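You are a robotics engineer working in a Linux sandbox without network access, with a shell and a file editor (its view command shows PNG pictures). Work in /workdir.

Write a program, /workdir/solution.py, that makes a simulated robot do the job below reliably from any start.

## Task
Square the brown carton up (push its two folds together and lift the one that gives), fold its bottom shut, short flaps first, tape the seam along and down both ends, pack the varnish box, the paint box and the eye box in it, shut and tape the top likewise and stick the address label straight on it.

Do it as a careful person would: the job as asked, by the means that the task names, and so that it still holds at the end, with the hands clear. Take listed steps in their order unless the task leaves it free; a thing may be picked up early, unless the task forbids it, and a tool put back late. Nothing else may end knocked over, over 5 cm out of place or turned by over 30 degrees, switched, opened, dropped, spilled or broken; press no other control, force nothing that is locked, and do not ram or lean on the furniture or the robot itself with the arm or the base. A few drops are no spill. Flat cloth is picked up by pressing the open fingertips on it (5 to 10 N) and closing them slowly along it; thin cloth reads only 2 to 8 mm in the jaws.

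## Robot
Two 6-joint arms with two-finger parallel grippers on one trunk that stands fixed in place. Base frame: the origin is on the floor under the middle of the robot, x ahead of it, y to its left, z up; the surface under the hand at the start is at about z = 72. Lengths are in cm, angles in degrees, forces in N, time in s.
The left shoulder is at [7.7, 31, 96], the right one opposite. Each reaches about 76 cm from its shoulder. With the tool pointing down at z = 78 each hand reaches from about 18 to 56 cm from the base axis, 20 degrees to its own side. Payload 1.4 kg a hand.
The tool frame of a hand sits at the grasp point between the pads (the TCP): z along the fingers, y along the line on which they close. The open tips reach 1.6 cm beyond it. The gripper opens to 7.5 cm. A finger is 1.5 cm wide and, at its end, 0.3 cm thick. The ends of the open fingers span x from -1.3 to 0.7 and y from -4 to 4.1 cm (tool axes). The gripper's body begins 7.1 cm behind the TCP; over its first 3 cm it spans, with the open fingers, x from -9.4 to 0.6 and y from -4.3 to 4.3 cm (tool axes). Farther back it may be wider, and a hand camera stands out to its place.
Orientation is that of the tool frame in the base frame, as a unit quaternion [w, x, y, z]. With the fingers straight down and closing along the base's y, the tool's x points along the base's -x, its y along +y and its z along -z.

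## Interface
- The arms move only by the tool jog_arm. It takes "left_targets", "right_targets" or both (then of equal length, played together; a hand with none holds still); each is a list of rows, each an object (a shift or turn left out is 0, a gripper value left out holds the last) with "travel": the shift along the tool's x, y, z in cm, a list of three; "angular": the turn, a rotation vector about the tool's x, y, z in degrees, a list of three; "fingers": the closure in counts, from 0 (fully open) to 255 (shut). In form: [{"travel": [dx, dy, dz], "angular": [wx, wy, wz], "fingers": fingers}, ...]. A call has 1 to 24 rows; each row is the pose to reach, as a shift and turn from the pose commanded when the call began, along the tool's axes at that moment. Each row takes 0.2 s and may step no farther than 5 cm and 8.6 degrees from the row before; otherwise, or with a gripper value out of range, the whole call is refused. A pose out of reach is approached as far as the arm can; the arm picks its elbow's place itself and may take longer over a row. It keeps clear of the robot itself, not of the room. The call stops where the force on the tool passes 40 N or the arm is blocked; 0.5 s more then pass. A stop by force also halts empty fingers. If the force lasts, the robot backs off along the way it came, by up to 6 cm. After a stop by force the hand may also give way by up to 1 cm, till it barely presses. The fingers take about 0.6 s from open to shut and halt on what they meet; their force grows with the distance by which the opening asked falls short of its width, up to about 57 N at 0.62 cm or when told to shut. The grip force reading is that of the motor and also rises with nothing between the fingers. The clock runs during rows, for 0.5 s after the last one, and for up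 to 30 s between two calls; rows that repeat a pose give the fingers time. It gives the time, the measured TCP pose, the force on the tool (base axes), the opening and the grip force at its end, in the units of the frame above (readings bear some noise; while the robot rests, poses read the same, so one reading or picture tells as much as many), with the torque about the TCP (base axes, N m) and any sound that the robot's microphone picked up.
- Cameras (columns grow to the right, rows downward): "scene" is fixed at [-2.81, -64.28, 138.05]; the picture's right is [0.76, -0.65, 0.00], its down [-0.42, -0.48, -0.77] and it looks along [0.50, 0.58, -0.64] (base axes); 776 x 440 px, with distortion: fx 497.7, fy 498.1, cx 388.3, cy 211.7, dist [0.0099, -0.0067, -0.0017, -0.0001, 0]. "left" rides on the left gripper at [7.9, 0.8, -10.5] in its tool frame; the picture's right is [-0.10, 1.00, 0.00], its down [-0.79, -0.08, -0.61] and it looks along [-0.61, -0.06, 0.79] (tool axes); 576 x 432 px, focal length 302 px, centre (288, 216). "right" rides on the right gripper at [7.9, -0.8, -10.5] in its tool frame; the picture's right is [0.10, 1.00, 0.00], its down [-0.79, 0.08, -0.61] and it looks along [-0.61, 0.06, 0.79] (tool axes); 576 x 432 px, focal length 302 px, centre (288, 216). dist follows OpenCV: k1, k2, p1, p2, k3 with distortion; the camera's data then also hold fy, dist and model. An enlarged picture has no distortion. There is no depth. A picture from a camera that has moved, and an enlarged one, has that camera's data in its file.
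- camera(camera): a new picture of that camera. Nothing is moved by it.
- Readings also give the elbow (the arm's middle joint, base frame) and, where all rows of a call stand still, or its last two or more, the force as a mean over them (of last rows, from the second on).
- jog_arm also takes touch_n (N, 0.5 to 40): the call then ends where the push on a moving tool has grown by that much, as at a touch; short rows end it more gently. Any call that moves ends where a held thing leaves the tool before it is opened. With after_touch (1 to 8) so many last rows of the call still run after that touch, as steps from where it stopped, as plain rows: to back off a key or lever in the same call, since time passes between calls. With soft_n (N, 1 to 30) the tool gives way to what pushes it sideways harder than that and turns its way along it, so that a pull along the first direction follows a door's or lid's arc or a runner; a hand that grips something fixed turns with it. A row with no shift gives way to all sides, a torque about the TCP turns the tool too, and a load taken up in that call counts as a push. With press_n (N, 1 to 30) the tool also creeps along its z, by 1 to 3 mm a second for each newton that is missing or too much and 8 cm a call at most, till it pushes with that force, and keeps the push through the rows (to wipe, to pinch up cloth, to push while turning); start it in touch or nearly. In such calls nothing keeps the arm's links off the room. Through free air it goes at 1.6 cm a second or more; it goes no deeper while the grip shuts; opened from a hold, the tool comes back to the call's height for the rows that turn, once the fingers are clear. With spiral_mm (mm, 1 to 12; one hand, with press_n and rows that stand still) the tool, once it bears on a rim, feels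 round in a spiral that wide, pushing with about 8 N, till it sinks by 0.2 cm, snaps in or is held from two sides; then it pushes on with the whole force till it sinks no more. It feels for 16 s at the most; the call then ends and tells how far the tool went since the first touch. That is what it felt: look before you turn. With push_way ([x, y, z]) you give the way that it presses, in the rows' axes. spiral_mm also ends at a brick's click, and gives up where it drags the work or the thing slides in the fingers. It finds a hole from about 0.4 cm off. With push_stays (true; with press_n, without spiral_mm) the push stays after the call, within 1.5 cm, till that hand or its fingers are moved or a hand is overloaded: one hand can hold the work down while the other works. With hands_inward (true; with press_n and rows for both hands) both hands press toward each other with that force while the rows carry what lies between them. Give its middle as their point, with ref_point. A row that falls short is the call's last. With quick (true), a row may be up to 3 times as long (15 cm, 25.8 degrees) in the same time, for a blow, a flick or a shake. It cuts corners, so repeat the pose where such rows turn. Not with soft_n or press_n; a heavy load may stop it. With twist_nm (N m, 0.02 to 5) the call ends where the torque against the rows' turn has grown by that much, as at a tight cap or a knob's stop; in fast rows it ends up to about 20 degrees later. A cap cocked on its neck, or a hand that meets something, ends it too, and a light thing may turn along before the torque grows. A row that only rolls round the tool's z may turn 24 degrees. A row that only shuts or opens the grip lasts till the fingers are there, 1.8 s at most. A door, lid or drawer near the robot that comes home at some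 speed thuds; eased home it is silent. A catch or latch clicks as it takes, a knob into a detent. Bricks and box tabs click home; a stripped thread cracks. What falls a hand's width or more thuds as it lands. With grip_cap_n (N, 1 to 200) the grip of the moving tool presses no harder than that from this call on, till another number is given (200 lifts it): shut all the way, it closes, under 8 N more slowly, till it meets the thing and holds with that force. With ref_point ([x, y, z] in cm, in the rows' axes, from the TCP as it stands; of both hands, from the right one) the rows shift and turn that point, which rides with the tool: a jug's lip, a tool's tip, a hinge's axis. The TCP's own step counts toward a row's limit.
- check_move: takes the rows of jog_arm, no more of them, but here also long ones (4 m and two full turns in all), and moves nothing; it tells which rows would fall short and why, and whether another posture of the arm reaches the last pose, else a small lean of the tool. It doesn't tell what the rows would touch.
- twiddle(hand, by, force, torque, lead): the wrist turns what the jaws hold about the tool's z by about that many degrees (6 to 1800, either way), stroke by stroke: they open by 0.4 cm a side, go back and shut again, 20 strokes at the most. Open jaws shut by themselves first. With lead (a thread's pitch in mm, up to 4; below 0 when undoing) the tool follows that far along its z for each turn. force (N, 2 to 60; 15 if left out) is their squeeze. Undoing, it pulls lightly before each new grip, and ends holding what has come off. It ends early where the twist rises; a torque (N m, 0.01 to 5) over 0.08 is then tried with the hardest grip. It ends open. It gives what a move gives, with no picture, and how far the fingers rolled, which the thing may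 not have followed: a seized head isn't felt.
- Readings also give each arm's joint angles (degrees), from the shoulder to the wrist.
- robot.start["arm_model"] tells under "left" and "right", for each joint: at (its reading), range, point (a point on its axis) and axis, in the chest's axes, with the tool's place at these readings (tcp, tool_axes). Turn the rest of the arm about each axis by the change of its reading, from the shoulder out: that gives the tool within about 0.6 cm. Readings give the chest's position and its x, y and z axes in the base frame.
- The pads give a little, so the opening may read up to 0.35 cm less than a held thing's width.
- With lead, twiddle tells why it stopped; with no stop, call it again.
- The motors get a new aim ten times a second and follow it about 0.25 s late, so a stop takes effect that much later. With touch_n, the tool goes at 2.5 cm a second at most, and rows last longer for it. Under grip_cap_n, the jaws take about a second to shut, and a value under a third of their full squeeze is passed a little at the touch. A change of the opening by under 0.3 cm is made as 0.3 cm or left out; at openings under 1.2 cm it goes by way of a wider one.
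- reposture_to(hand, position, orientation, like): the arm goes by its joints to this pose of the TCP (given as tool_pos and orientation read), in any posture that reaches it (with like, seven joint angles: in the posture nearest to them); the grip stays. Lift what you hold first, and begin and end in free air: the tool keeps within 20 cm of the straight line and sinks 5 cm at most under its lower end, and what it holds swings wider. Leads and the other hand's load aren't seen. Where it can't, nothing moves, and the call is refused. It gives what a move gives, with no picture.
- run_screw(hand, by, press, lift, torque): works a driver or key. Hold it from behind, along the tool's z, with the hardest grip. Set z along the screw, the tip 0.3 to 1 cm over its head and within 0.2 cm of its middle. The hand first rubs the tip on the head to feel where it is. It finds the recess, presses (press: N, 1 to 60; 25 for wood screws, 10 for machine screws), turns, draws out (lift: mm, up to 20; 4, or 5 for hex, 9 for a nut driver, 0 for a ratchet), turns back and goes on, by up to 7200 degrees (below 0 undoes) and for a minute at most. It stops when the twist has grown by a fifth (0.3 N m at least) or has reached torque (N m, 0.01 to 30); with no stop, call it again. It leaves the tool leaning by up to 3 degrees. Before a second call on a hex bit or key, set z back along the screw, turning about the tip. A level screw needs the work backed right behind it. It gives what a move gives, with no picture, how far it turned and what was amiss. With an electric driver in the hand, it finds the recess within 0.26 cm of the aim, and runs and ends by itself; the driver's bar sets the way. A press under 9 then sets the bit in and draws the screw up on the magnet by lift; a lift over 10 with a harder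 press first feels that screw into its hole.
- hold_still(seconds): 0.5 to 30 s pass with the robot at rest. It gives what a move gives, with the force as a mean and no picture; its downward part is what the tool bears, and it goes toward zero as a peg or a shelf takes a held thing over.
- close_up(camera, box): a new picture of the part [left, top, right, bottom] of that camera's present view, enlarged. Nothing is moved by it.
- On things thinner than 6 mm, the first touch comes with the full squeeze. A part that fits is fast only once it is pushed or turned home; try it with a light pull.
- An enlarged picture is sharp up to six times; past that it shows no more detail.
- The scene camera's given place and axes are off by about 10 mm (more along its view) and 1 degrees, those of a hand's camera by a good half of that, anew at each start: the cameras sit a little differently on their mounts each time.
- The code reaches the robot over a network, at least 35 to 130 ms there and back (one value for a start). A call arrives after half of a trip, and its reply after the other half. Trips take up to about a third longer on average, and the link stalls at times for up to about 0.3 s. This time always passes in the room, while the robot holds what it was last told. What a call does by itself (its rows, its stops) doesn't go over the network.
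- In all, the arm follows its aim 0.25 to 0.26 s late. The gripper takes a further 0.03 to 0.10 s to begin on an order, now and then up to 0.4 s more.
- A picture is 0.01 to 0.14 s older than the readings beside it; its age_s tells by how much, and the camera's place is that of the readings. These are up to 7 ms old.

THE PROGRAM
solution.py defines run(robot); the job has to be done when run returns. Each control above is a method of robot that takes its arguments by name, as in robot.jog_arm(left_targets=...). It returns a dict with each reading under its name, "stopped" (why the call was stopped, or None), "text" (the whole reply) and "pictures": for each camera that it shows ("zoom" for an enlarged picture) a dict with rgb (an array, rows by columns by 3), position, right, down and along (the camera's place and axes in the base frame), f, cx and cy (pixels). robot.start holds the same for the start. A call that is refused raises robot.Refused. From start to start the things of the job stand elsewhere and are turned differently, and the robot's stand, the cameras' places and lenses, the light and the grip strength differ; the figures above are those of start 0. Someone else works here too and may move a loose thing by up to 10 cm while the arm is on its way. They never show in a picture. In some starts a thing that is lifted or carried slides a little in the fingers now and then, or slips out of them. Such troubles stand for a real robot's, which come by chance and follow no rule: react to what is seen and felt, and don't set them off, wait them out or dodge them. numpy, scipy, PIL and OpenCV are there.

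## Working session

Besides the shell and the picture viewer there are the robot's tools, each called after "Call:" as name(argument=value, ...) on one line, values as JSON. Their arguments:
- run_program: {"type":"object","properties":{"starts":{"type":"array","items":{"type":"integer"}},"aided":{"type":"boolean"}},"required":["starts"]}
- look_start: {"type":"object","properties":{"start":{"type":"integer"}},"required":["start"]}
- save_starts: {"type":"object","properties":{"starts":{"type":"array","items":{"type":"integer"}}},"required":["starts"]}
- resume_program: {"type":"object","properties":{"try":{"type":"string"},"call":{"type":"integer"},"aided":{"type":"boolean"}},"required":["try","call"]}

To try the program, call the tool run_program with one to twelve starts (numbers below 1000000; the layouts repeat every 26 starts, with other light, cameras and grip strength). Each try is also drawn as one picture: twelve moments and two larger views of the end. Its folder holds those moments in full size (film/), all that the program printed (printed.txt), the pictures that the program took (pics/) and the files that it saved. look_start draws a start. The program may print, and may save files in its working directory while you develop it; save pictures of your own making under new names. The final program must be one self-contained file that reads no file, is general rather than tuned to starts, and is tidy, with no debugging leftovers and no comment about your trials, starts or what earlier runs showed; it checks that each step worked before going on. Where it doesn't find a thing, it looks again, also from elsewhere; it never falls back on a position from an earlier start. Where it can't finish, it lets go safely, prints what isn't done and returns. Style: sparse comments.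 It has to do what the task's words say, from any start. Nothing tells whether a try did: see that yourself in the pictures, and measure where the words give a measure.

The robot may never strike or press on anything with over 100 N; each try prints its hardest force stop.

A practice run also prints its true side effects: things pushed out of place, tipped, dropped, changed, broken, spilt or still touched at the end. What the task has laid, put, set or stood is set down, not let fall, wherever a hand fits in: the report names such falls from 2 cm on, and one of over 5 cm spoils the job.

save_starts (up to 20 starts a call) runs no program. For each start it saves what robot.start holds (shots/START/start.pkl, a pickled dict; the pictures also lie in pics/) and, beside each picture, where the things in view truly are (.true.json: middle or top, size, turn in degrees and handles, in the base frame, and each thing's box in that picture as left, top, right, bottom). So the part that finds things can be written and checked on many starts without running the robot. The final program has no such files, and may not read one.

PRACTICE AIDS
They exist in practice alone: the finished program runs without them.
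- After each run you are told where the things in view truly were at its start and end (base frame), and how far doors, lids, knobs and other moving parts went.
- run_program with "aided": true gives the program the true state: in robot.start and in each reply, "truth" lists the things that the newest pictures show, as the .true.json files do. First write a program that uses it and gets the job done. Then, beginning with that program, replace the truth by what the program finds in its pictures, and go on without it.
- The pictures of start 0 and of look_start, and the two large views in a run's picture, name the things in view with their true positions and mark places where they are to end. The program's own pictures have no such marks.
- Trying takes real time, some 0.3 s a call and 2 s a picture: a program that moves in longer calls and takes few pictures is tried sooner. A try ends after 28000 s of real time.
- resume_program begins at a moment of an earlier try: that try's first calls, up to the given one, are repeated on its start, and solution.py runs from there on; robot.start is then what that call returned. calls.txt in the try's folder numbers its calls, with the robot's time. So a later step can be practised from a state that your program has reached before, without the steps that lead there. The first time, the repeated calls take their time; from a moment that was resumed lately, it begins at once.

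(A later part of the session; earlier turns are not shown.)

```bash
cd /workdir && cat src/c_rig.py src/b_plan.py src/l_job.py
```

```text
# ------------------------------------------------------------------ motion

STIFFNESS = np.radians(vec(80, 80, 80, 10, 10, 10))
NO_FORCE = np.zeros(3)


def carried(rods, grip):
    return [(*apply(inv(grip), [a, b]), r) for a, b, r in rods]


class Arm:
    """One arm. Its soft joints are commanded ahead by their friction and by the load they are to bear."""

    def __init__(self, hand, reading):
        self.hand = hand
        self.empty()
        self.read(reading)
        self.restart()

    def empty(self):
        self.held, self.load, self.weight = None, [], 0.0
        self.point = self.weight_at = TIP

    def take(self, thing, grip):
        """Note that the hand holds a thing, with this pose in the thing's frame."""
        self.held, self.grip, self.weight = thing, grip, thing.weight
        self.load = carried(thing.rods, grip)
        self.weight_at = (self.load[0][0] + self.load[0][1]) / 2

    def check_hold(self):
        thing = self.held
        if thing and self.gap < thing.width - 0.9:
            self.empty()
            raise Halt(f'the {thing.name} has slipped out of the fingers')

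    def read(self, reading):
        h = self.hand
        self.reported = pose(reading[h + '_tool_pos'], Rotation.from_quat(reading[h + '_orientation'], scalar_first=True).as_matrix())
        self.angles = ideal_inverse(h, self.reported)[0]
        self.gap = reading[h + '_finger_gap']

    def restart(self, trailing=False):
        """Go on from where the arm is. After a stop, its command lies there too; after falling short, a little ahead."""
        self.q, self.sent = self.angles, self.angles + (self.lead(self.angles) if trailing else 0)
        self.force, self.drag = NO_FORCE, np.zeros(6)

    @property
    def at(self):
        return forward(self.hand, self.angles)

    @property
    def aim(self):
        return forward(self.hand, self.q)

    @property
    def tip(self):
        return apply(self.at, self.point)

    def lead(self, q):
        reach = norm((chain(self.hand, q)[1][4] - SHOULDER[self.hand])[:2])
        friction = vec(0.25, 0.02 * reach, 0.62, 0.5, 0.38, 0.36)
        return friction * self.drag + vec(0, 0.05, -0.2, 0, 0, 0) + leverage(self.hand, q, self.weight_at) @ Z * self.weight / STIFFNESS

    def command(self, T, force):
        q, room = inverse(self.hand, T)
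        if room < -1.5:
            raise Halt(f'the {self.hand} hand cannot reach its work')
        self.drag = np.clip(self.drag + (q - self.q) / 0.12, -1, 1)
        self.q, self.force = q, force
        q = np.clip(q + self.lead(q) + leverage(self.hand, q, self.point) @ force / STIFFNESS, LOW + 0.3, HIGH - 0.3)
        q[2] = max(q[2], 26)
        return q

    def felt(self):
        """The force that the work point exerts, from how far the joints are held back."""
        lag = self.sent - self.angles - self.lead(self.angles)
        return np.linalg.lstsq(leverage(self.hand, self.angles, self.point) / STIFFNESS[:, None], lag, rcond=None)[0]


class Rig:
    def __init__(self, robot):
        self.robot = robot
        ERRORS.update({h: (pose(), np.zeros(6)) for h in HANDS})
        self.arms = {h: Arm(h, robot.start) for h in HANDS}
        self.left, self.right = self.arms['left'], self.arms['right']
        self.edge, self.side = 20, 45

    def call(self, name, **args):
        try:
            reply = getattr(self.robot, name)(**args)
        except self.robot.Refused as why:
            raise Halt(f'the robot refused: {why}') from why
        if 'left_tool_pos' in reply:
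            for arm in self.arms.values():
                arm.read(reply)
        return reply

    def follow(self, paths, gaps=None, **options):
        """Play equally long lists of (pose, force), a row each. True if nothing stopped them."""
        rows = {h: [self.arms[h].sent] for h in paths}
        for steps in zip(*paths.values()):
            goal = {h: self.arms[h].command(*step) for h, step in zip(paths, steps)}
            spans = [apart(forward(h, rows[h][-1]), forward(h, goal[h])) for h in paths]
            parts = max(1, *(math.ceil(max(d / 4.3, a / 7.6)) for d, a in spans))
            for h in paths:
                rows[h] += list(np.linspace(rows[h][-1], goal[h], parts + 1)[1:])
        for first in range(1, len(next(iter(rows.values()))), 24):
            args = dict(options)
            for h in paths:
                arm, poses = self.arms[h], ideal_chain(h, np.array(rows[h][first - 1:first + 24]))[0]
                grip = {'fingers': int(round(255 * (1 - gaps[h] / 7.5)))} if gaps and h in gaps else {}
                args[h + '_targets'] = [dict(travel=D[:3, 3].tolist(), angular=turn_vector(D[:3, :3]).tolist(), **grip)
                                        for D in inv(poses[0]) @ poses[1:]]
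                arm.sent = rows[h][:first + 24][-1]
            reply = self.call('jog_arm', **args)
            stopped = reply['stopped'] or 'out of reach' in reply['text']
            if stopped:
                for h in HANDS if reply['stopped'] else paths:
                    self.arms[h].restart(not reply['stopped'])
            for arm in self.arms.values():
                arm.check_hold()
            if stopped:
                return False
        return True

    def line(self, goals, forces=None, step=2.5, turn=6.0, rest=0, **options):
        """Straight moves, with the forces ramped along them."""
        forces = forces or {}
        count = 1
        for h, T in goals.items():
            d, a = apart(self.arms[h].aim, T)
            count = max(count, math.ceil(max(d / step, a / turn, np.linalg.norm(forces.get(h, NO_FORCE) - self.arms[h].force) / 4)))
        ts = [(i + 1) / count for i in range(count)] + [1] * rest
        return self.follow({h: [(blend(self.arms[h].aim, T, t), self.arms[h].force * (1 - t) + forces.get(h, NO_FORCE) * t) for t in ts]
                            for h, T in goals.items()}, **options)

    def other(self, hand):
        arm = self.arms[OTHER[hand]]
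        return arm_blocks(arm.hand, arm.q, arm.gap, arm.load)

    def choose(self, hand, paths, cost, gap, avoid, work=(), margin=2.5):
        best, score = best_path({hand: paths}, cost, gap, avoid, work, self.arms[hand].load, margin)
        if score >= OUT_OF_REACH:
            raise Halt(f'the {hand} hand cannot reach its work')
        return best

    def travel(self, hand, T, avoid, gap=None, pace=1.0):
        """A move through free air. What the hand holds stays over the table."""
        arm = self.arms[hand]
        way, self.lack = route(hand, arm.q, inverse(hand, T)[0], max(arm.gap, gap or 0), [*avoid, *self.other(hand)], arm.load, self.edge + 5 if arm.held else -99)
        qs = np.concatenate([np.linspace(a, b, math.ceil(joint_steps(a, b) / pace) + 2)[1:] for a, b in zip(way, way[1:])])
        if not self.follow({hand: [(P, NO_FORCE) for P in [*forward(hand, qs[:-1]), T]]}, None if gap is None else {hand: gap}):
            raise Halt(f'the {hand} hand was stopped on its way')
        if self.resync(hand):
            self.line({hand: T})

    def resync(self, hand):
        """In free air an arm rests near its aim. If it does not, its command is taken anew from where it is."""
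        arm = self.arms[hand]
        astray = lambda: norm(vec(*apart(arm.aim, arm.at)) / (1.5, 3)) > 1
        if astray():
            self.call('hold_still', seconds=0.5)
        if not astray():
            return False
        arm.restart(True)
        return True

    def grip(self, hand, gap, rows=4, **options):
        arm = self.arms[hand]
        return self.follow({hand: [(arm.aim, arm.force)] * rows}, {hand: gap}, **options)


# --------------------------------------------------------------- clearance

OUT_OF_REACH = 200


def block(T, size, radius=0.0):
    """An obstacle: a box round the origin of T, grown by a radius."""
    return inv(T), vec(*size) / 2, radius


def rod_block(a, b, radius):
    return block(pose((a + b) / 2, axes(b - a + 1e-6, vec(1, 0.37, 0.21))), (0, 0, norm(b - a)), radius)


def beads(rods):
    """Balls (x, y, z, radius) strung along rods."""
    return np.concatenate([np.linspace([*a, r], [*b, r], math.ceil(norm(b - a) / max(1.4, 1.2 * r)) + 1) for a, b, r in rods])


def finger_rods(gap):
    return [(vec(x0, s * (gap / 2 + y0), z0), vec(x1, s * (gap / 2 + y1), z1), r) for s in (-1, 1) for x0, y0, z0, x1, y1, z1, r in
            ((0.2, 0.1, 1.3, 0.2, 1.0, -6.5, 0.45), (-0.8, 0.1, 1.3, -4.4, 0.7, -3.4, 0.45), (-4.4, 0.6, -3.6, -8.8, 0.8, -6.2, 0.7))]


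BODY_RODS = [(vec(x, -3.1, -8.4), vec(x, 3.1, -8.4), 1.6) for x in (-0.9, -4.4, -8.2)] + [
    (vec(-4.4, 0, -11.5), vec(-4.4, 0, -16.6), 3.6), (vec(-1, 0, -13), vec(7, 0, -13), 0.9), (vec(8.6, 0, -11.2), vec(8.6, 0, -12.2), 1.8)]
ROOM = [block(pose(vec(50, 0, TABLE - 20)), (200, 300, 40)), rod_block(vec(-5, 0, 90), vec(0, 0, 150), 5)]
STAND = [block(pose(vec(-7, 0, 88.5)), (40, 84, 4), 3.3)]


def link_rods(hand, at, ways):
    """Upper arm, forearm, wrist and its motor."""
    p2, p3, p4, p5 = (at[..., i, :] for i in (1, 2, 3, 4))
    up, out = np.cross(unit(p4 - p3), ways[..., 2, :]), SIDE[hand] * ways[..., 4, :]
    return [(p2 + (p3 - p2) * 0.4, p3, 4.6), (p3 + 5.5 * up, p4, 4.0), (p4, p5, 3.6), (p5, p5 + 6 * out, 3.4)]


def arm_blocks(hand, q, gap, load=()):
    T, at, ways = chain(hand, q)
    rods = [(apply(T, a), apply(T, b), r) for a, b, r in finger_rods(gap) + BODY_RODS + list(load)]
    return [rod_block(a, b, r + 1.5) for a, b, r in rods + link_rods(hand, at, ways)]


def distance(points, radii, blocks):
    """The least gap between each set of balls and the blocks."""
    P = points.reshape(-1, 3).astype(np.float32).T
    low, high = P.min(1), P.max(1)
    least = np.full(P.shape[1], 10, np.float32)
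    for T, half, radius in blocks:
        if (np.abs(apply(T, (low + high) / 2)) - np.abs(T[:3, :3]) @ (high - low) / 2 - half).max() > 10 + radius:
            continue
        d = np.abs(T[:3, :3].astype(np.float32) @ P + T[:3, 3:].astype(np.float32)) - half[:, None].astype(np.float32)
        least = np.minimum(least, np.sqrt((np.maximum(d, 0) ** 2).sum(0)) + np.minimum(d.max(0), 0) - np.float32(radius))
    return (least.reshape(points.shape[:-1]) - radii).min(-1)


def clearance(hand, q, gap, avoid, work=(), load=()):
    """How far the arm stays from `avoid`, and all but its fingers and their load from `work` and the room."""
    T, at, ways = chain(hand, q)
    place = lambda balls: balls[:, :3] @ np.swapaxes(T[..., :3, :3], -1, -2) + T[..., None, :3, 3]
    body, ends = beads(BODY_RODS), beads(finger_rods(gap) + list(load))
    links = [(a + t * (b - a), r) for (a, b, r), n in zip(link_rods(hand, at, ways), (4, 6, 3, 3)) for t in np.linspace(0, 1, n)]
    points = np.concatenate([place(body), np.stack([p for p, _ in links], -2)], -2)
    radii = np.concatenate([body[:, 3], [r for _, r in links]])
    ends, sizes = place(ends), ends[:, 3]
    upper, camera = unit(at[..., 2, :] - at[..., 1, :]), points[..., len(body) - 1, :] - at[..., 1, :]
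    own = np.min([norm(camera - upper * np.clip((camera * upper).sum(-1, keepdims=True), -5, UPPER)) - 7, distance(ends, sizes, STAND),
                  distance(np.delete(points, len(body) + np.arange(4), -2), np.delete(radii, len(body) + np.arange(4)), STAND)], 0)
    return np.min([distance(points, radii, [*avoid, *work, *ROOM]), distance(ends, sizes, avoid), 4 * own], 0)


def strain(hand, poses):
    """Joint angles for sets of poses, and a cost of each set that grows toward the limits of reach."""
    q, room = inverse(hand, poses)
    room = room.min(-1)
    return q, (np.maximum(8 - room, 0) / 3) ** 2 + OUT_OF_REACH * (room < 0.5)


def crowding(room, margin):
    return 2 * np.maximum(margin - room, 0) ** 2 + 20 * np.maximum(0.3 - room, 0)


def best_path(paths, cost, gap, avoid, work=(), load=(), margin=2.5):
    """Of the candidate paths (by hand, N x M poses), the one that best joins low cost with reach and clearance, and its score."""
    solved = {h: strain(h, poses) for h, poses in paths.items()}
    score = cost + sum(more for _, more in solved.values())
    best, least = 0, np.inf
    order = np.argsort(score)
    for first in range(0, min(len(order), 3000), 100):
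        batch = order[first:first + 100]
        if score[batch[0]] >= least:
            break
        total = score[batch] + sum(crowding(clearance(h, q[batch], gap, avoid, work, load).min(1), margin) for h, (q, _) in solved.items())
        if total.min() < least:
            best, least = batch[total.argmin()], total.min()
    return best, least


def swept(hand, poses, gap=0.0, load=()):
    return [b for q in inverse(hand, np.array(poses))[0] for b in arm_blocks(hand, q, gap, load)]


def leanings(tilts, step=30, roll_step=20):
    """Tool orientations that lean from straight down."""
    tilt, way, roll = grid(tilts, np.arange(0, 360, step), np.arange(0, 360, roll_step))
    keep = (tilt > 0) | (way == 0)
    return (rot(Z, way) @ rot(Y, -tilt) @ rot(Z, roll - way) @ DOWN)[keep]


def joint_steps(a, b):
    return np.max(np.abs(b - a) / (4.5, 4.5, 4.5, 7, 7, 9), -1)


def route(hand, start, goal, gap, avoid, load, least_x, margin=3.5):
    """Joint angles to pass on the way from start to goal."""
    rng = np.random.default_rng(0)
    t = np.linspace(0, 1, 13)[:, None]
    avoid = [*avoid, *ROOM]
    tight = clearance(hand, np.array([start, goal]), gap, avoid, load=load) - 0.3
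    ends = forward(hand, np.array([start, goal]))
    best, least = None, np.inf
    for stops, count in ((0, 1), (1, 120), (2, 150), (2, 150), (3, 150)):
        along = np.sort(rng.uniform(0, 1, (count, stops, 1)), 1)
        T = forward(hand, start + along * (goal - start) + rng.normal(size=(count, stops, 6)) * rng.uniform(0, 25, (count, 1, 1)))
        via = inverse(hand, shifted(T, rng.uniform(0, 16, (count, stops, 1)) * Z))[0]
        via = np.clip(via, LOW + (5, 5, 28, 5, 5, 5), HIGH - 5)
        ways = np.concatenate([np.tile(start, (count, 1, 1)), via, np.tile(goal, (count, 1, 1))], 1)
        q = (ways[:, :-1, None] * (1 - t) + ways[:, 1:, None] * t).reshape(count, -1, 6)
        T = forward(hand, q)
        d, a = apart(T[:, :, None], ends)
        need = np.minimum(margin, (tight + 0.25 * (d + a / 8)).min(-1))
        short = np.maximum(need - clearance(hand, q, gap, avoid, load=load), 0).max(1)
        cost = joint_steps(ways[:, :-1], ways[:, 1:]).sum(1) + 40 * short + 3 * np.maximum(min(least_x, *ends[:, 0, 3]) - T[..., 0, 3].min(1), 0)
        if cost.min() < least:
            best, least, lack = ways[cost.argmin()], cost.min(), short[cost.argmin()]
        if lack < 0.3:
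            break
    return best, lack


# ----------------------------------------------------------------- the job

class Job(Labeller):
    def withdraw(self, hand):
        """Take a hand a little way out of whatever it is doing, in the direction with the most room."""
        arm = self.arms[hand]
        ways = vec(*grid((-1, 0, 1), (-1, 0, 1), (0.3, 1, 2.5)))
        q, room = inverse(hand, shifted(arm.at, unit(ways)[:, None] * vec(1.5, 3.5, 6, 9)[:, None]))
        free = np.minimum(clearance(hand, q, arm.gap, self.obstacles() + self.other(hand), load=arm.load), 4).sum(1)
        best = np.argmax(free + unit(ways)[:, 2] - 99 * (room.min(1) < 0))
        self.line({hand: arm.at})
        if room[best].min() >= 0:
            self.line({hand: forward(hand, q[best, -1])}, step=1.5)
        self.resync(hand)

    def let_go(self):
        """Put down what the hands hold, and take them clear."""
        for h in HANDS:
            self.withdraw(h)
        for h, arm in self.arms.items():
            if arm.held:
                self.put(h, arm.held.taken_from)
            self.park(h)

    def recover(self):
        self.let_go()
        if self.carton:
            self.look(*HINGES)
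        for thing in (self.gun, *self.boxes):
            if thing.at is None and thing.taken_from is not None and thing.inside is None:
                self.seek(thing)

    def attempt(self, step):
        """Do a step, and after any trouble take stock and do the rest of it. Gives the trouble that stayed, if any."""
        trouble = None
        for _ in range(4):
            try:
                if trouble:
                    self.recover()
                step()
                return None
            except Halt as why:
                trouble = why
        return trouble

    def steps(self):
        return [('find the things', self.survey), ('square the carton up', self.square_up), ('stand it bottom up', self.stand_square),
                ('shut and tape the bottom', self.seal), ('turn it over', self.turn_over), ('pack the boxes', self.pack),
                ('shut and tape the top', self.seal), ('stick the label on', self.label), ('put the tape gun back', self.return_gun)]


def run(robot):
    job = Job(robot)
    steps = job.steps()
    for k, (_, step) in enumerate(steps):
        trouble = job.attempt(step)
        if trouble:
            print(f'Not done, because {trouble}:', '; '.join(name for name, _ in steps[k:]))
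            break
    trouble = job.attempt(job.let_go)
    if trouble:
        print(f'The hands are not clear, because {trouble}.')
```

```bash
cd /workdir && cat src/e_fit.py
```

```text
# ----------------------------------------------------------- model fitting

# Log red over green, log blue over green and log brightness, against the table's grey; then their spreads.
COLOURS = dict(card=(0.21, -0.33, -0.2, 0.06, 0.09, 0.5), purple=(0.22, 0.45, -0.1, 0.12, 0.2, 0.5), salmon=(0.38, -0.17, 0.05, 0.1, 0.07, 0.4),
               teal=(-0.55, 0.03, -0.1, 0.22, 0.05, 0.5), red=(0.95, -0.15, -0.6, 0.2, 0.15, 0.5), orange=(0.45, -0.75, -0.4, 0.12, 0.2, 0.5),
               white=(0.02, -0.06, 0.5, 0.06, 0.08, 0.14), dark=(-0.04, 0.03, -1.1, 0.12, 0.12, 0.35), grey=(0, 0, -0.1, 0.06, 0.08, 0.25),
               wall=(0.07, -0.24, 0.35, 0.04, 0.08, 0.3), floor=(0.08, -0.38, -0.4, 0.04, 0.1, 0.4), green=(-0.19, -0.18, -0.1, 0.06, 0.07, 0.4),
               blue=(-0.28, 0.17, -0.1, 0.08, 0.06, 0.4), shade=(0.3, -0.55, -1.5, 0.06, 0.1, 0.45), rust=(0.45, -0.27, -0.55, 0.07, 0.07, 0.4))
LIGHT_INSIDE = np.float32((0.07, -0.2, -1))


def tones(rgb):
    L = np.log(rgb.astype(np.float32) + 6)
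    return np.stack([L[..., 0] - L[..., 1], L[..., 2] - L[..., 1], L.mean(-1)], -1)


def table_grey(views):
    points = vec(*grid(np.arange(30, 64, 1.5), np.arange(-66, 36, 1.5), [TABLE]))
    seen = np.concatenate([values[ok] for values, ok in (v.sample(tones(v.rgb), points) for v in views)])
    grey = np.median(seen, 0) * Z
    for reach in (0.2, 0.12, 0.08):
        near = seen[norm((seen - grey) * (1, 1, 0.2)) < reach]
        grey = np.median(near, 0) if len(near) > 20 else grey
    return grey.astype(np.float32)


def likeness(tone, colours, unsure=''):
    """From 1 where a pixel has one of the colours to -1 where it has another, but 0 for the unsure ones."""
    cost = {n: (((tone - np.float32(c[:3])) / np.float32(c[3:])) ** 2).sum(-1) for n, c in COLOURS.items()}
    own = np.min([cost.pop(n) for n in colours.split()], 0)
    rival = np.minimum(np.min(list(cost.values()), 0), 14)
    odds = np.clip((rival - own) / 4, -1, 1)
    for n in unsure.split():
        odds = np.where(cost[n] <= rival, np.maximum(odds, 0), odds)
    return odds


class Patch:
    """The part of a view round some points, at about `grain` cm a pixel, ready to score outlines against."""

    def __init__(self, view, points, colours, grain):
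        px, depth = view.project(points)
        self.view, self.zoom = view, max(1, round(grain * view.f / max(np.median(depth), 10)))
        size = np.array(view.free.shape[::-1])
        self.low = np.clip(px.min(0) - 6, 0, size - 4 * self.zoom).astype(int)
        self.size = np.maximum((np.minimum(px.max(0) + 6, size) - self.low) // self.zoom, 4).astype(int)
        (u0, v0), (u1, v1) = self.low, self.low + self.size * self.zoom
        shrink = lambda image: cv2.resize(image[v0:v1, u0:u1].astype(np.float32), self.size, interpolation=cv2.INTER_AREA)
        tone, free = tones(cv2.GaussianBlur(shrink(view.rgb), (0, 0), 0.6)), shrink(view.free & (view.screen > np.median(depth))) > 0.99
        self.cm = self.zoom * np.median(depth) / view.f
        self.odds = [(likeness(tone - view.grey, *c) * free).astype(np.float32) for c in colours]
        self.free, self.edges = free.astype(np.float32), []
        for axis in (0, 1):
            step = norm(np.diff(tone, axis=axis))
            step = step / (0.02 + cv2.GaussianBlur(step, (0, 0), 2.5))
            self.edges.append((step - cv2.GaussianBlur(step, (0, 0), 5) - 0.1) * (free[1:] & free[:-1] if axis == 0 else free[:, 1:] & free[:, :-1]))

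    def drawn(self, faces, ranks):
        """Maps of face numbers for N sets of faces. Faces seen from behind come first, then those seen from outside."""
        px = ((self.view.project(faces)[0] - self.low + 0.5) / self.zoom - 0.5) * 16
        facing = np.sign((np.cross(faces[:, :, 1] - faces[:, :, 0], faces[:, :, 2] - faces[:, :, 1]) * (self.view.pose[:3, 3] - faces[:, :, 0])).sum(-1))
        for polygons, order in zip(np.clip(px, -1e6, 1e6).round().astype(np.int32), np.argsort(facing * ranks, 1).tolist()):
            ids = np.zeros(self.size[::-1], np.uint8)
            for k in order:
                cv2.fillConvexPoly(ids, cv2.convexHull(polygons[k]), k + 1, cv2.LINE_8, 4)
            yield ids

    def score(self, parts):
        total = lambda image, mask: cv2.sumElems(cv2.copyTo(image, mask))[0]
        return sum(np.array([total(odds, ids) * self.cm ** 2 + 0.5 * self.cm * (total(self.edges[0], ids[1:] ^ ids[:-1]) + total(self.edges[1], ids[:, 1:] ^ ids[:, :-1]))
                             for ids in self.drawn(*part)]) for odds, part in zip(self.odds, parts))

    def areas(self, parts):
        """How many square cm of a model are in view, and the sum of their likeness."""
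        masks = [next(self.drawn(*part)) > 0 for part in parts]
        return sum(vec(self.free[m].sum(), odds[m].sum()) for m, odds in zip(masks, self.odds)) * self.cm ** 2


def fit(views, model, colours, guess, spread, grains=(0.6, 0.15), tries=300, scan=()):
    """The parameters with which a model best matches the views, the area of it in view and its mean likeness there."""
    rng = np.random.default_rng(0)
    guess, spread = np.array(guess, float), np.array(spread, float)
    best, cloud = guess, guess + spread * rng.uniform(-2, 2, (tries, len(guess)))
    for grain in grains:
        points = np.concatenate([faces.reshape(-1, 3) for faces, _ in model(cloud[:100])])
        points = np.concatenate([points + d for d in corners((-1, -1, -1), (1, 1, 1))])
        patches = [Patch(v, points, colours, grain) for v in views]

        def scores(P):
            parts = model(P)
            return sum(p.score(parts) for p in patches) - 0.5 * (((P - guess) / np.maximum(spread, 1e-9)) ** 2).sum(1)

        for turn in range(8):
            cloud = np.concatenate([cloud, [best]])
            elite = cloud[np.argsort(-scores(cloud))[:14]]
            best = elite[0]
            if turn == 3:
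                for k in scan:
                    row = np.tile(best, (41, 1))
                    row[1:, k] = guess[k] + spread[k] * np.linspace(-2, 2, 40)
                    moved = row[scores(row).argmax()] - best
                    best, elite = best + moved, elite + moved
            a, b = elite[rng.integers(0, 14, (2, 70))]
            cloud = elite[rng.integers(0, 3 + 4 * (turn < 2), 70)] + rng.uniform(0.2, 0.9, (70, 1)) * (a - b)
            cloud += rng.normal(size=cloud.shape) * np.minimum(spread, 6 * grain * 0.7 ** turn * steps(model, best)) * rng.uniform(0, 0.5, (70, 1))
        cloud = best + rng.normal(size=cloud.shape) * np.minimum(spread, 0.7 * grain * steps(model, best))
    area, like = sum(p.areas(model(best[None])) for p in patches)
    return best, area, like / max(area, 1)


def steps(model, x):
    """For each parameter, the change that moves the model's outline by 1 cm."""
    moves = [norm(faces[:-1] - faces[-1]).max((1, 2)) for faces, _ in model(x + np.eye(len(x) + 1, len(x)) * 0.01)]
    return 0.01 / np.maximum(np.max(moves, 0), 1e-6)


def showing(views, point, count):
    """The views that show the surroundings of a point best."""
    around = point + corners((-3, -3, 0), (3, 3, 2))
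    worth = [v.sample(v.free, around)[1].mean() ** 2 * v.f * (v.pose[2, 3] - point[2]) / norm(v.pose[:3, 3] - point) ** 2 for v in views]
    return [views[i] for i in np.argsort(worth)[::-1][:count] if worth[i] > 0]


def locate(views, colour, height, radius, ruled_out=()):
    """The places on the table where the views agree most on a colour, the likeliest first."""
    points = vec(*np.meshgrid(np.arange(10.0, 82), np.arange(-80.0, 55), indexing='ij'), TABLE + height)
    votes, seen = np.zeros((2,) + points.shape[:2])
    for v in views:
        tone, ok = v.sample(tones(v.rgb) - v.grey, points)
        votes, seen = votes + ok * (likeness(tone, *colour) + 0.5), seen + ok
    votes = cv2.GaussianBlur(votes / (seen + 0.5) * (distance(points[:, :, None], 0, ruled_out) > 0), (0, 0), radius)
    peaks = (votes == cv2.dilate(votes, np.ones((4 * radius + 1,) * 2, np.uint8))) & (votes >= votes.max() - 0.6 * abs(votes.max()))
    return points[peaks][np.argsort(-votes[peaks])[:3]]


# ------------------------------------------------------------------ shapes

def placed(T, faces):
    return faces @ np.swapaxes(T[:, None, :3, :3], -1, -2) + T[:, None, None, :3, 3]


def cuboid(low, high):
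    return corners(low, high)[np.array([(0, 1, 3, 2), (4, 6, 7, 5), (0, 4, 5, 1), (2, 3, 7, 6), (0, 2, 6, 4), (1, 5, 7, 3)])]


def tape_roll():
    """The tape on its way to the roller, the roll, and the roll's face."""
    around, across = np.arange(0, 360, 7.5), np.tile((0.6, 5.3), 24)
    ring = 3.4 + 5.45 * cos(around), 0.8 + 5.45 * sin(around)
    return np.array([vec(np.repeat((2.6, 14.1), 24), np.repeat((-4.6, -6.25), 24), across), vec(*ring, across), vec(*ring, 5.3)])


def bound(low, high):
    return pose((vec(*low) + high) / 2), vec(*high) - low


class Thing:
    """A rigid thing, in a frame on the table under it: coloured parts to know it by, and bounds to keep off."""

    def __init__(self, name, low, high, parts=(), sign=None, yaws=None, bounds=None, **handling):
        self.name, self.low, self.high, self.sign, self.yaws = name, vec(*low), vec(*high), sign, yaws
        vars(self).update(handling)
        self.bounds = bounds or [bound(low, high)]
        self.faces, self.colours = [p[0] for p in parts], [p[1:] for p in parts]
        self.area = sum(max(cv2.contourArea(cv2.convexHull(face[:, :2].astype(np.float32))) for face in faces) for faces in self.faces)
        self.at = self.taken_from = self.home = self.inside = None

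    def model(self, frames):
        return lambda P: [(placed(frames(P), faces), 1 + np.arange(len(faces)) / 99) for faces in self.faces]

    def blocks(self):
        return [block(self.at @ T, size) for T, size in self.bounds]

    @property
    def outline(self):
        return apply(self.at, corners(self.low, self.high))

    def gaps(self, frames, blocks):
        """How far it would stand from the blocks in each of these frames."""
        outline = vec(*grid(*(np.linspace(a, b, math.ceil((b - a) / 2.5) + 1) for a, b in zip(self.low[:2], self.high[:2])), [self.high[2] / 2]))
        return distance(apply(frames[:, None], outline), 0, blocks)

    def match(self, views, frames, guess, spread, least, share=0.4):
        P, area, like = fit(views, self.model(frames), self.colours, guess, spread)
        self.quality = area, like
        found = area > share * self.area and like > least
        if found:
            self.at = frames(P[None])[0]
        return found

    def find(self, views, others=(), lift=0.0, spot=None):
        """Look for it all over the table. True if it was found."""
        part, (x, y, height), radius = self.sign
        frames = lambda P: flat(P[:, 0], P[:, 1], P[:, 2], TABLE + P[:, 3]) @ pose(vec(-x, -y, 0))
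        least = 0.2
        for spot in locate(views, self.colours[part], height, radius, others) if spot is None else [spot]:
            shown = showing(views, spot, 7)
            if shown and self.match(shown, frames, (*spot[:2], self.yaws[0], 0), (radius / 2, radius / 2, self.yaws[1] / 2, lift), least):
                least = self.quality[1]
        return least > 0.2

    def find_any_way_up(self, views, others, lift):
        """Like find, but a box that has fallen may also lie on its edge."""
        if self.name not in BOXES or self.taken_from is None:
            return self.find(views, others, lift)
        found = [b for b in (make_box(self.name), make_box(self.name, True)) if b.find(views, others)]
        if found:
            vars(self).update(vars(max(found, key=lambda b: np.prod(b.quality))), taken_from=self.taken_from)
        return bool(found)

    def track(self, views):
        """Look for it near where it was."""
        last = self.at
        return self.match(views, lambda P: last @ flat(*P.T, 0), (0, 0, 0), (1.5, 1.5, 8), 0.25, 0.2)


BOXES = {'varnish box': ('purple', 10.5, 4.3, 4.3), 'paint box': ('salmon rust', 9, 5, 3.2), 'eye box': ('teal', 6.2, 4, 2.8)}


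def make_box(name, on_edge=False):
    colour, length, width, height = BOXES[name]
    if on_edge:
        width, height = height, width
    low, high = vec(-length / 2, -width / 2, 0), vec(length / 2, width / 2, height)
    rods = [(vec(1.5 - length / 2, 0, height / 2), vec(length / 2 - 1.5, 0, height / 2), width / 2 + 0.3)]
    return Thing(name, low, high, [(cuboid(low, high), colour, 'white wall grey floor')], (0, (0, 0, height * 0.7), 2), (0, 90),
                 width=width, opening=width + 2.4, grip_height=max(2.6, height - 1.1), squeeze=10, weight=0.5, rods=rods, top=vec(0, (0, -1, 1), height))


GUN_RODS = [(vec(3.4, 0.8, 2.9), vec(1.6, 0.4, 2.9), 2.9), (vec(-14.5, -1.7, 2.9), vec(-2.5, -1.7, 2.9), 1.9), (vec(8, -2.5, 2.9), vec(13, -4.5, 2.9), 2.6),
            *((vec(3.4 + 3 * cos(a), 0.8 + 3 * sin(a), 2.9), vec(3.4 + 3 * cos(a + 120), 0.8 + 3 * sin(a + 120), 2.9), 2.9) for a in (0, 120, 240))]


def things():
    slope = pose(vec(-9.65, 0, 0), rot(Y, 26.8))
    found = [Thing('flat carton', (-12.55, -18.1, 0), (12.55, 18.1, 1.2), [(cuboid((-12.55, -18.1, 0), (12.55, 18.1, 1.05)), 'card')], (0, (0, 0, 1), 8), (0, 50)),
             Thing('leaflet', (-9.65, -21, 0), (9.65, 21, 26.5), [(apply(slope, cuboid((0, -21, 0), (0, 21, 29.7))[:1]), 'white', 'card wall orange shade')],
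                   (0, (-3, 0, 13), 8), (0, 30), [(slope @ pose(vec(3, 0, 13)), (9, 43, 34))]),
             Thing('label feeder', (-8.3, -6, 0), (5.9, 6, 7.5), [(cuboid((-8.3, -3.8, 7.5), (3.1, 3.8, 7.5))[5:], 'white', 'grey dark'),
                                                                 (cuboid((-5, -6, 0), (5.9, 6, 7.3)), 'dark', 'white')], (1, (0, 0, 3), 4), (0, 50)),
             Thing('tape gun', (-15.35, -6.25, 0), (15.35, 6.25, 5.8), [(cuboid((-15.35, -2.8, 1), (-2.5, -0.65, 4.7)), 'red'), (tape_roll(), 'orange', 'red shade')],
                   (1, (3.4, 0.8, 3), 4), (0, 180), [bound((-15.35, -3, 0), (-2, -0.5, 4.8)), bound((-2, -4.7, 0), (8.9, 6.25, 5.8)), bound((8, -6.25, 0), (15.35, -1, 5.8))],
                   width=2.16, opening=5.5, squeeze=200, weight=5.4, rods=GUN_RODS, top=vec([3.4, 1], 0.8, 5.3)),
             *map(make_box, BOXES)]
    return {t.name: t for t in found}


def table_edges(views):
    """The x of the table's front edge and the y of its left one, by their wooden trim."""
    xs, ys = np.arange(10, 62, 0.5), np.arange(-60, 56, 0.5)
    points = vec(*np.meshgrid(xs, ys, indexing='ij'), TABLE)
    wood, seen = np.zeros((2, len(xs), len(ys)))
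    for v in views:
        tone, ok = v.sample(tones(v.rgb) - v.grey, points)
        wood, seen = wood + ok * np.clip((tone[..., 0] - tone[..., 1]) / 0.6, 0, 1), seen + ok
    wood = wood / np.maximum(seen, 1)
    front = (wood[:-3] - wood[3:])[:66, ys < 25].mean(1).argmax()
    left = (wood[:, 3:] - wood[:, :-3])[front + 6:front + 40, ys[3:] > 20].mean(0).argmax()
    return xs[front] - 0.5, 21 + left / 2


def levelling(places):
    """The motion that brings the plane through the things' feet to the table's height."""
    middle = places.mean(0)
    A = np.concatenate([vec(1, *(places - middle)[:, :2].T), np.diag([0, 12, 12])])
    rise, by_x, by_y = np.linalg.lstsq(A, np.r_[places[:, 2] - TABLE, 0, 0, 0], rcond=None)[0]
    return pose(middle) @ motion(vec(0, 0, -rise, *np.degrees([-by_y, by_x, 0]))) @ pose(-middle)


# Each wall's upper crease: its place from the middle of the tube, the way inward, and half its length.
HINGES = dict(near=(-7.7, 0, 5.1, 0, 10.5), far=(7.7, 0, 5.1, 180, 10.5), left=(0, 10.7, 4.7, -90, 7.5), right=(0, -10.7, 4.7, 90, 7.5))
FLAP = 7.5
MOST_FOLDED = dict(near=60, far=60, left=100, right=100)  # as they rest without tape
LANE = np.concatenate([vec(0, -10.9, np.arange(-4, -0.9)), vec(0, np.arange(-9.5, 10), 0.2), vec(0, 10.9, np.arange(-1, -4.1, -1))])
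TAPED = 0.2


@dataclass(frozen=True)
class Carton:
    """The opened carton. It stands on its lower flaps, or lies with its upper flaps toward the robot. Flap angles count from open."""
    x: float
    y: float
    yaw: float
    skew: float = 0.0
    near: float = 0.0
    far: float = 0.0
    left: float = 0.0
    right: float = 0.0
    lower: float = 0.0
    lying: bool = False

    @property
    def at(self):
        return flat(self.x, self.y, self.yaw)

    @property
    def middle(self):
        if self.lying:
            return self.at @ pose(vec(0, 0, 0.35 + 7.5 * cos(self.skew)), rot(Y, -90))
        return self.at @ pose(vec(0, 0, 5.3 if self.lower else 12.6))

    @property
    def closed(self):
        return replace(self, **dict.fromkeys(HINGES, 90))

    @property
    def rim(self):
        return self.middle @ pose(5.1 * Z)

    @property
    def outline(self):
        return np.concatenate([apply(T, corners(-half, half)) for name in HINGES for T, half, _ in self.panels(name)])

    def hinge(self, name):
        """A frame on a flap's crease, with x inward and z along the open flap."""
        x, y, z, inward, _ = HINGES[name]
        return self.middle @ flat(x * cos(self.skew), y + x * sin(self.skew), inward + self.skew * (x == 0), z)

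    def panels(self, name):
        """A wall and its two flaps, each as the frame of its middle, its half sizes and its rank in the drawing order."""
        H, (_, _, z, _, half) = self.hinge(name), HINGES[name]
        rank = 1 + (name not in HANDS)
        return [(H @ pose(-z * Z), vec(0, half + 0.3, z), 3),
                (H @ spin(Y, getattr(self, name)) @ pose(FLAP / 2 * Z), vec(0, half - 0.4, FLAP / 2), rank),
                (H @ pose(-2 * z * Z) @ spin(Y, -self.lower) @ pose(-FLAP / 2 * Z), vec(0, half - 0.4, FLAP / 2), rank)]

    def blocks(self, flaps=HINGES):
        return [block(T, 2 * half + 0.4 * X) for name in HINGES for k, (T, half, _) in enumerate(self.panels(name)) if k != 1 or name in flaps]

    def flap_blocks(self, but):
        return [block(T, 2 * half + 0.4 * X) for T, half, _ in (self.panels(name)[1] for name in HINGES if name != but)]

    def fitted(self, views, spreads):
        """The carton with these of its numbers fitted to the views, its mean likeness there and its area in view."""
        quad = np.array([(0, -1, -1), (0, -1, 1), (0, 1, 1), (0, 1, -1)])
        varied = lambda values: replace(self, **{n: np.minimum(v, MOST_FOLDED.get(n, np.inf)) for n, v in zip(spreads, values)})

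        def model(P):
            panels = [p for name in HINGES for p in varied(P.T).panels(name)]
            return [(np.stack([apply(T[:, None], quad * half - 0.15 * X) for T, half, _ in panels], 1), np.array([rank + k / 99 for k, (_, _, rank) in enumerate(panels)]))]

        P, area, like = fit(views, model, [('card shade', 'orange white purple teal')], [getattr(self, n) for n in spreads], list(spreads.values()), (0.7, 0.35, 0.18),
                            scan=[k for k, n in enumerate(spreads) if n in HINGES])
        return varied(P), like, area

    def tape_shown(self, views):
        """For each spot of the tape's lane, by how much it is more orange than the card beside it; zero if unseen."""
        normals = np.where(LANE[:, 2:] > 0, Z, np.sign(LANE) * Y) @ self.rim[:3, :3].T
        points = apply(self.rim, LANE[:, None, None] + vec(np.array([(-1.6, -1, 1, 1.6), (-4.2, -3.4, 3.4, 4.2)]), 0, 0))
        contrast, seen = np.zeros((2, len(LANE)))
        for view in views:
            tone, ok = view.sample(cv2.GaussianBlur(tones(view.rgb) - view.grey, (0, 0), 1), points)
            worth = ok.all((1, 2)) * np.maximum((unit(view.pose[:3, 3] - points[:, 0, 0]) * normals).sum(1) - 0.15, 0) ** 2
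            warmth = tone[..., 0] - tone[..., 1]
            on, beside = np.median(warmth, 2).T
            contrast, seen = contrast + worth * (on - beside) * (likeness(tone[:, 0], 'orange', 'card shade').mean(1) > 0), seen + worth
        return contrast / np.maximum(seen, 1e-6)
```

```bash
cd /workdir && cat src/a_kin.py src/k_label.py
```

```text
import math
from dataclasses import dataclass, replace

import cv2
import numpy as np
from scipy.sparse import coo_matrix
from scipy.sparse.csgraph import connected_components
from scipy.spatial.transform import Rotation

X, Y, Z = EYE = np.eye(3)
HANDS = ('left', 'right')
SIDE = dict(left=1.0, right=-1.0)
OTHER = dict(left='right', right='left', near='far', far='near')
TABLE = 72.0


class Halt(Exception):
    """A step cannot be finished."""


# ---------------------------------------------------------------- geometry

def vec(*parts):
    return np.stack(np.broadcast_arrays(*parts), -1).astype(float)


def norm(v):
    return np.linalg.norm(v, axis=-1)


def unit(v):
    return np.asarray(v, float) / norm(v)[..., None]


def sin(deg):
    return np.sin(np.radians(deg))


def cos(deg):
    return np.cos(np.radians(deg))


def angle(y, x):
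    return np.degrees(np.arctan2(y, x))


def wrap(deg, period=360):
    return (deg + period / 2) % period - period / 2


def heading(v):
    return angle(v[..., 1], v[..., 0])


def rot(axis, deg):
    K, deg = np.cross(EYE, unit(axis)), np.asarray(deg, float)[..., None, None]
    return EYE + sin(deg) * K + (1 - cos(deg)) * (K @ K)


def pose(p=(0, 0, 0), R=EYE):
    p = np.asarray(p, float)
    T = np.zeros(np.broadcast_shapes(p.shape[:-1], R.shape[:-2]) + (4, 4))
    T[..., :3, :3], T[..., :3, 3], T[..., 3, 3] = R, p, 1
    return T


def spin(axis, deg):
    return pose(R=rot(axis, deg))


def motion(x):
    return pose(x[..., :3], Rotation.from_rotvec(x[..., 3:6], degrees=True).as_matrix())


def flat(x, y, yaw, z=TABLE):
    return pose(vec(x, y, z), rot(Z, yaw))


def axes(z, x):
    z = unit(z)
    x = unit(x - (x * z).sum(-1, keepdims=True) * z)
    return np.stack(np.broadcast_arrays(x, np.cross(z, x), z), -1)


def inv(T):
    R = np.swapaxes(T[..., :3, :3], -1, -2)
    return pose(-(R @ T[..., :3, 3:])[..., 0], R)


def apply(T, P):
    """One pose on many points, or many poses on one point."""
    return (T[..., :3, :3] @ np.asarray(P, float)[..., None])[..., 0] + T[..., :3, 3]


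def shifted(T, d):
    return pose(T[..., :3, 3] + d, T[..., :3, :3])


def turn_vector(R):
    return Rotation.from_matrix(R).as_rotvec(degrees=True)


def apart(A, B):
    c = ((A[..., :3, :3] * B[..., :3, :3]).sum((-1, -2)) - 1) / 2
    return norm(A[..., :3, 3] - B[..., :3, 3]), np.degrees(np.arccos(np.clip(c, -1, 1)))


def blend(A, B, t):
    w = np.radians(turn_vector(A[:3, :3].T @ B[:3, :3]))
    return pose(A[:3, 3] + t * (B[:3, 3] - A[:3, 3]), A[:3, :3] @ cv2.Rodrigues(w * t)[0])


def grid(*ranges):
    return [m.ravel() for m in np.meshgrid(*ranges, indexing='ij')]


# -------------------------------------------------------------- kinematics

LOW = vec(-148, -88, 2, -88, 2, -118)
HIGH = vec(173, 118, 175, 88, 178, 118)
HAND0 = np.array([[0, 0, 1.0], [0, 1, 0], [-1, 0, 0]])
WRIST_TO_TCP = vec(4.4, 0, 16.63)
UPPER, FORE = 26.4, math.hypot(24.5, 6)
TIP = vec(0, 0, 1.6)
DOWN = np.diag([-1.0, 1, -1])
SHOULDER = {h: vec(6, 30 * SIDE[h], 96) for h in HANDS}
ERRORS = {}  # by hand: the arm's true base pose and its joints' zero offsets


def tip_at(p, R, point=TIP):
    return pose(p - R @ point, R)


def ideal_chain(hand, q):
    """The TCP pose, and a point on each joint's axis with its direction, as the robot reckons them."""
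    s = SIDE[hand]
    a, b, c, d, e, f = np.moveaxis(q, -1, 0)
    R1 = rot(Z, -s * a)
    p1 = SHOULDER[hand] + 0 * R1[..., 0]
    p2 = p1 + 2 * R1[..., 0]
    p3 = p2 + R1 @ rot(Y, b) @ Z * UPPER
    p4 = p3 + R1 @ rot(Y, b + c - 90) @ vec(24.5, 0, 6)
    R4 = R1 @ rot(Y, b + c + d - 90)
    p5 = p4 + 7.4 * R4[..., 0]
    R = R4 @ rot(Z, s * (e - 90)) @ rot(X, -s * f) @ HAND0
    ways = [-s * R1[..., 2], R1[..., 1], R1[..., 1], R1[..., 1], s * R4[..., 2], -s * R[..., 2]]
    return pose(p5 + R @ WRIST_TO_TCP, R), np.stack([p1, p2, p3, p4, p5, p5], -2), np.stack(ways, -2)


def ideal_inverse(hand, T):
    """Joint angles, and how much farther the arm could stretch."""
    s = SIDE[hand]
    w = apply(T, -WRIST_TO_TCP) - SHOULDER[hand]
    yaw = heading(w)
    M = rot(Z, -yaw) @ T[..., :3, :3] @ HAND0.T
    pitch, roll = angle(-M[..., 2, 0], M[..., 0, 0]), angle(-M[..., 1, 2], M[..., 1, 1])
    side = np.degrees(np.arcsin(np.clip(M[..., 1, 0], -1, 1)))
    r, h = norm(w[..., :2]) - 2 - 7.4 * cos(pitch), w[..., 2] + 7.4 * sin(pitch)
    d = np.hypot(r, h)
    bend = np.degrees(np.arccos(np.clip((d * d - UPPER ** 2 - FORE ** 2) / (2 * UPPER * FORE), -1, 1)))
    q2, q3 = angle(r, h) - angle(FORE * sin(bend), UPPER + FORE * cos(bend)), bend + angle(6, 24.5)
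    return vec(-s * yaw, q2, q3, pitch - q2 - q3 + 90, 90 + s * side, -s * roll), UPPER + FORE - 0.3 - d


def chain(hand, q):
    """Like ideal_chain, but where the calibrated arm truly is."""
    base, zero = ERRORS[hand]
    T, at, ways = ideal_chain(hand, q + zero)
    return base @ T, apply(base, at), ways @ base[:3, :3].T


def forward(hand, q):
    return chain(hand, q)[0]


def inverse(hand, T):
    """Motor angles, and their least distance from a limit (negative: out of reach)."""
    base, zero = ERRORS[hand]
    q, slack = ideal_inverse(hand, inv(base) @ T)
    q = q - zero
    return q, np.minimum(np.minimum(q - LOW, HIGH - q).min(-1), slack * 8)


def leverage(hand, q, point):
    """Joint torques (N m) per newton at a point given in the tool frame."""
    T, at, ways = chain(hand, q)
    return np.cross(ways, apply(T, point) - at) / 100


# --------------------------------------------------------------- labelling

LENGTH, WIDTH = 11.4, 7.6
LAYING_DIP = 25
LAYING = np.array([(0, 0, 10), (2.2, 0, 7), (2.2, 0, 5.8), (0.9, 0, 3.8), (0.2, 0, 2), (0, 0, 0.7)])  # lets the free end stay where it lands
LEAVING = np.array([(0, 0, 1.1), (-3.5, 0, 1.3), (-5, 0, 5)])


def pinch(dip, roll):
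    """A grip on the label's end in the label's frame, with one finger above the other, dipping by an angle."""
    return tip_at(vec(1.9 - LENGTH / 2, 0, 0), rot(Y, dip - 90) @ DOWN @ rot(Z, roll))


def label_faces(frames, sag):
    """The label's thirds, the second and the last of which hang down more and more."""
    T, faces = frames @ pose(-LENGTH / 2 * X), []
    for bend in (1, 0.5, 0):
        faces.append(apply(T[:, None], cuboid((0, -WIDTH / 2, 0), (LENGTH / 3, WIDTH / 2, 0))[5]))
        T = T @ pose(LENGTH / 3 * X, rot(Y, bend * sag))
    return [(np.stack(faces, 1), 1 + np.arange(3) / 99)]


def label_place(carton, roll):
    """The cost and the label's frame for the half of the top where it is laid more easily with this roll."""
    places = carton.rim @ flat(vec(-3, 3), 0, -90, 0.05)
    cost = strain('left', places[:, None] @ shifted(pinch(LAYING_DIP, roll), np.concatenate([LAYING, LEAVING])))[1] + (0, 0.5)
    return cost.min(), places[cost.argmin()]


class Labeller(Packer):
    pinched = None  # the roll of the left hand while it holds the label
    label_at = None

    def see_label(self, frame, sag, spread):
        """The label's frame near this one, or None, and the views from above that it is sought in."""
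        self.travel('right', self.gaze('right', frame[:3, 3], self.obstacles() + self.other('right'), 65, 28, heading(frame[:3, 0])), self.obstacles(), 7.5)
        self.left.load = []
        frames, views = lambda P: frame @ flat(P[:, 0], P[:, 1], P[:, 2], 0), [self.picture(c) for c in ('right', 'scene')]
        P, area, like = fit(views, lambda P: label_faces(frames(P), P[:, 3]), [('white', 'grey dark')], (0, 0, 0, sag), spread)
        print('  label', P, area, like)
        return frames(P[None])[0] if area > 40 and like > 0.3 else None, views

    def plan_peeling(self, carton):
        """With the carton standing so: a score, the left hand's poses in the feeder's frame, and its roll."""
        dip, roll = grid(np.arange(0, 46, 5), (90, 270))
        grips = pose(vec(-2.6, 0, 7.6)) @ pinch(dip, roll)
        paths = np.stack([grips @ pose(-5 * Z), grips, shifted(grips, vec(-2, 0, 2)), shifted(grips, vec(-4, 0, 9))], 1)
        cost = (dip / 12) ** 2 + [3 * label_place(carton, r)[0] for r in roll]
        i, score = best_path(dict(left=self.feeder.at @ paths), cost, 3, [], self.clutter() + carton.blocks(), margin=1.5)
        return score, paths[i], roll[i]

    def peel_label(self):
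        """Pinch the label's free end and draw it off the feeder. The carton is set aside first where that helps."""
        out, y, yaw = grid(np.arange(5.0), np.arange(-24.0, -17), (10.0, 15, 20))
        aside = self.station(self.fold_place['x'] + out, y, yaw, (out / 2) ** 2 + ((y + 21) / 3) ** 2 + ((yaw - 15) / 5) ** 2, 16, {})
        for _ in range(4):
            if self.plan_peeling(replace(self.carton, **aside))[0] + 4 < self.plan_peeling(self.carton)[0]:
                self.move_to(aside)
            _, path, roll = self.plan_peeling(self.carton)
            self.left.point = TIP
            self.go('left', self.feeder.at @ path[0], 3)
            if self.still_there('left', self.feeder):
                break
        before, on, pulled, lifted = self.feeder.at @ path
        self.line({'left': before})
        self.line({'left': on}, step=1, rest=1)
        self.grip('left', 0, 6, grip_cap_n=15)
        self.pinched = roll
        self.line({'left': pulled}, step=0.7)
        self.line({'left': lifted}, step=1)

    def wiper(self, goal, spots, avoid):
        """The right hand's pose as a function of its fingertips' place over the label."""
        Rs = leanings(np.arange(8, 41, 8), 20, 30)
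        paths = np.stack([goal @ tip_at(vec(*p), Rs, END) for p in spots], 1)
        cost = (Rs[:, 0, 0] * 3) ** 2 + 4 * norm(Rs[:, :, 2] - unit(vec(-0.4, 0, -1)))
        R = Rs[self.choose('right', paths, cost, 0, self.clutter() + avoid, self.carton.blocks(), 1.5)]
        self.right.point = END
        return lambda *p: goal @ tip_at(vec(*p), R, END)

    def lay_label(self):
        """Lay the label on the carton from its free end on, and press that down before the left hand lets go. Gives its frame."""
        arm, roll = self.left, self.pinched
        goal = label_place(self.carton, roll)[1]
        arm.load = carried([(vec(0, y, 0), vec(4, y, -3), 2) for y in (-2, 2)], pinch(0, roll))
        self.go('left', goal @ shifted(pinch(LAYING_DIP, roll), LAYING[0]), pace=0.6)
        seen, views = self.see_label(arm.at @ inv(pinch(0, roll)), 14, (0.6, 0.6, 4, 6))
        if seen is None:
            self.pinched = None
            raise Halt('the label is not in the fingers')
        self.glance(views)
        down = pinch(LAYING_DIP, roll) @ inv(pinch(0, roll)) @ inv(seen) @ arm.at
        over = lambda *d: {'left': goal @ shifted(down, vec(*d))}
        wiper = self.wiper(goal, ((4.5, 0, 5), (4.5, 0, 0), (0, 0, 0)), swept('left', [goal @ down], 1.5))
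        for d in LAYING:
            self.line(over(*d), step=0.7)
        self.pinched = None
        self.travel('right', wiper(4.5, 0, 5), self.obstacles(), 0)
        for x in (4.5, 2.2, 0):
            self.line({'right': wiper(x, 0, 1.5)}, step=1)
            self.line({'right': wiper(x, 0, 0)}, {'right': -6 * Z}, step=1, rest=2)
        self.line(over(*LEAVING[0]), gaps={'left': 1.4}, rest=3)
        self.line(over(*LEAVING[1]), step=0.6)
        self.line({**over(*LEAVING[2]), 'right': wiper(1, 0, 5)}, step=1)
        return goal

    def rub(self, label):
        """Rub the label down all over, while the left hand keeps the carton from sliding."""
        spot = self.carton.rim @ flat(-1.2 * apply(inv(self.carton.rim), label[:3, 3])[0], 8.5, -90, 0)
        Rs = rot(Y, np.repeat((30, 45), 2) - 90) @ DOWN @ rot(Z, (90, 270) * 2)
        paths = np.stack([spot @ tip_at(z * Z, Rs) for z in (5, 0.2)], 1)
        above, on = paths[self.choose('left', paths, joint_steps(self.left.q, inverse('left', paths[:, 0])[0]) / 9, 0, self.clutter())]
        path = vec((4.6, -4.6, -4.6, 4.6, 4.6, -4.6), np.repeat((2.4, 0, -2.4), 2), 0)
        wiper = self.wiper(label, [path[0] + 5 * Z, *path], swept('left', [on]))
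        self.bring(dict(left=above, right=wiper(*path[0] + 5 * Z)), dict(left=0, right=0))
        self.line(dict(left=on, right=wiper(*path[0])), dict(left=-9 * Z, right=-6 * Z), step=1, rest=1)
        for a, b in zip(path, path[1:]):
            push = {'right': 2 * label[:3, :3] @ unit(b - a) - 6 * Z}
            self.line({'right': wiper(*a)}, push)
            self.line({'right': wiper(*b)}, push, step=1, rest=1)
            print('   rub', b, apply(inv(label), self.right.tip))
        self.line(dict(left=on, right=wiper(*path[-1])))
        self.line(dict(left=above, right=wiper(*path[-1] + 5 * Z)), step=1.5)

    def label(self):
        if self.label_at is None:
            if self.pinched is None:
                self.peel_label()
            self.label_at = self.lay_label()
        seen = self.see_label(self.label_at, 0, (1, 1, 4, 0))[0]
        if seen is None:
            raise Halt('the label is not to be seen on the carton')
        self.rub(seen)
        if abs(wrap(heading(seen[:3, 0]) - self.carton.yaw - 90, 180)) > 6:
            print('The label is not quite straight.')
```

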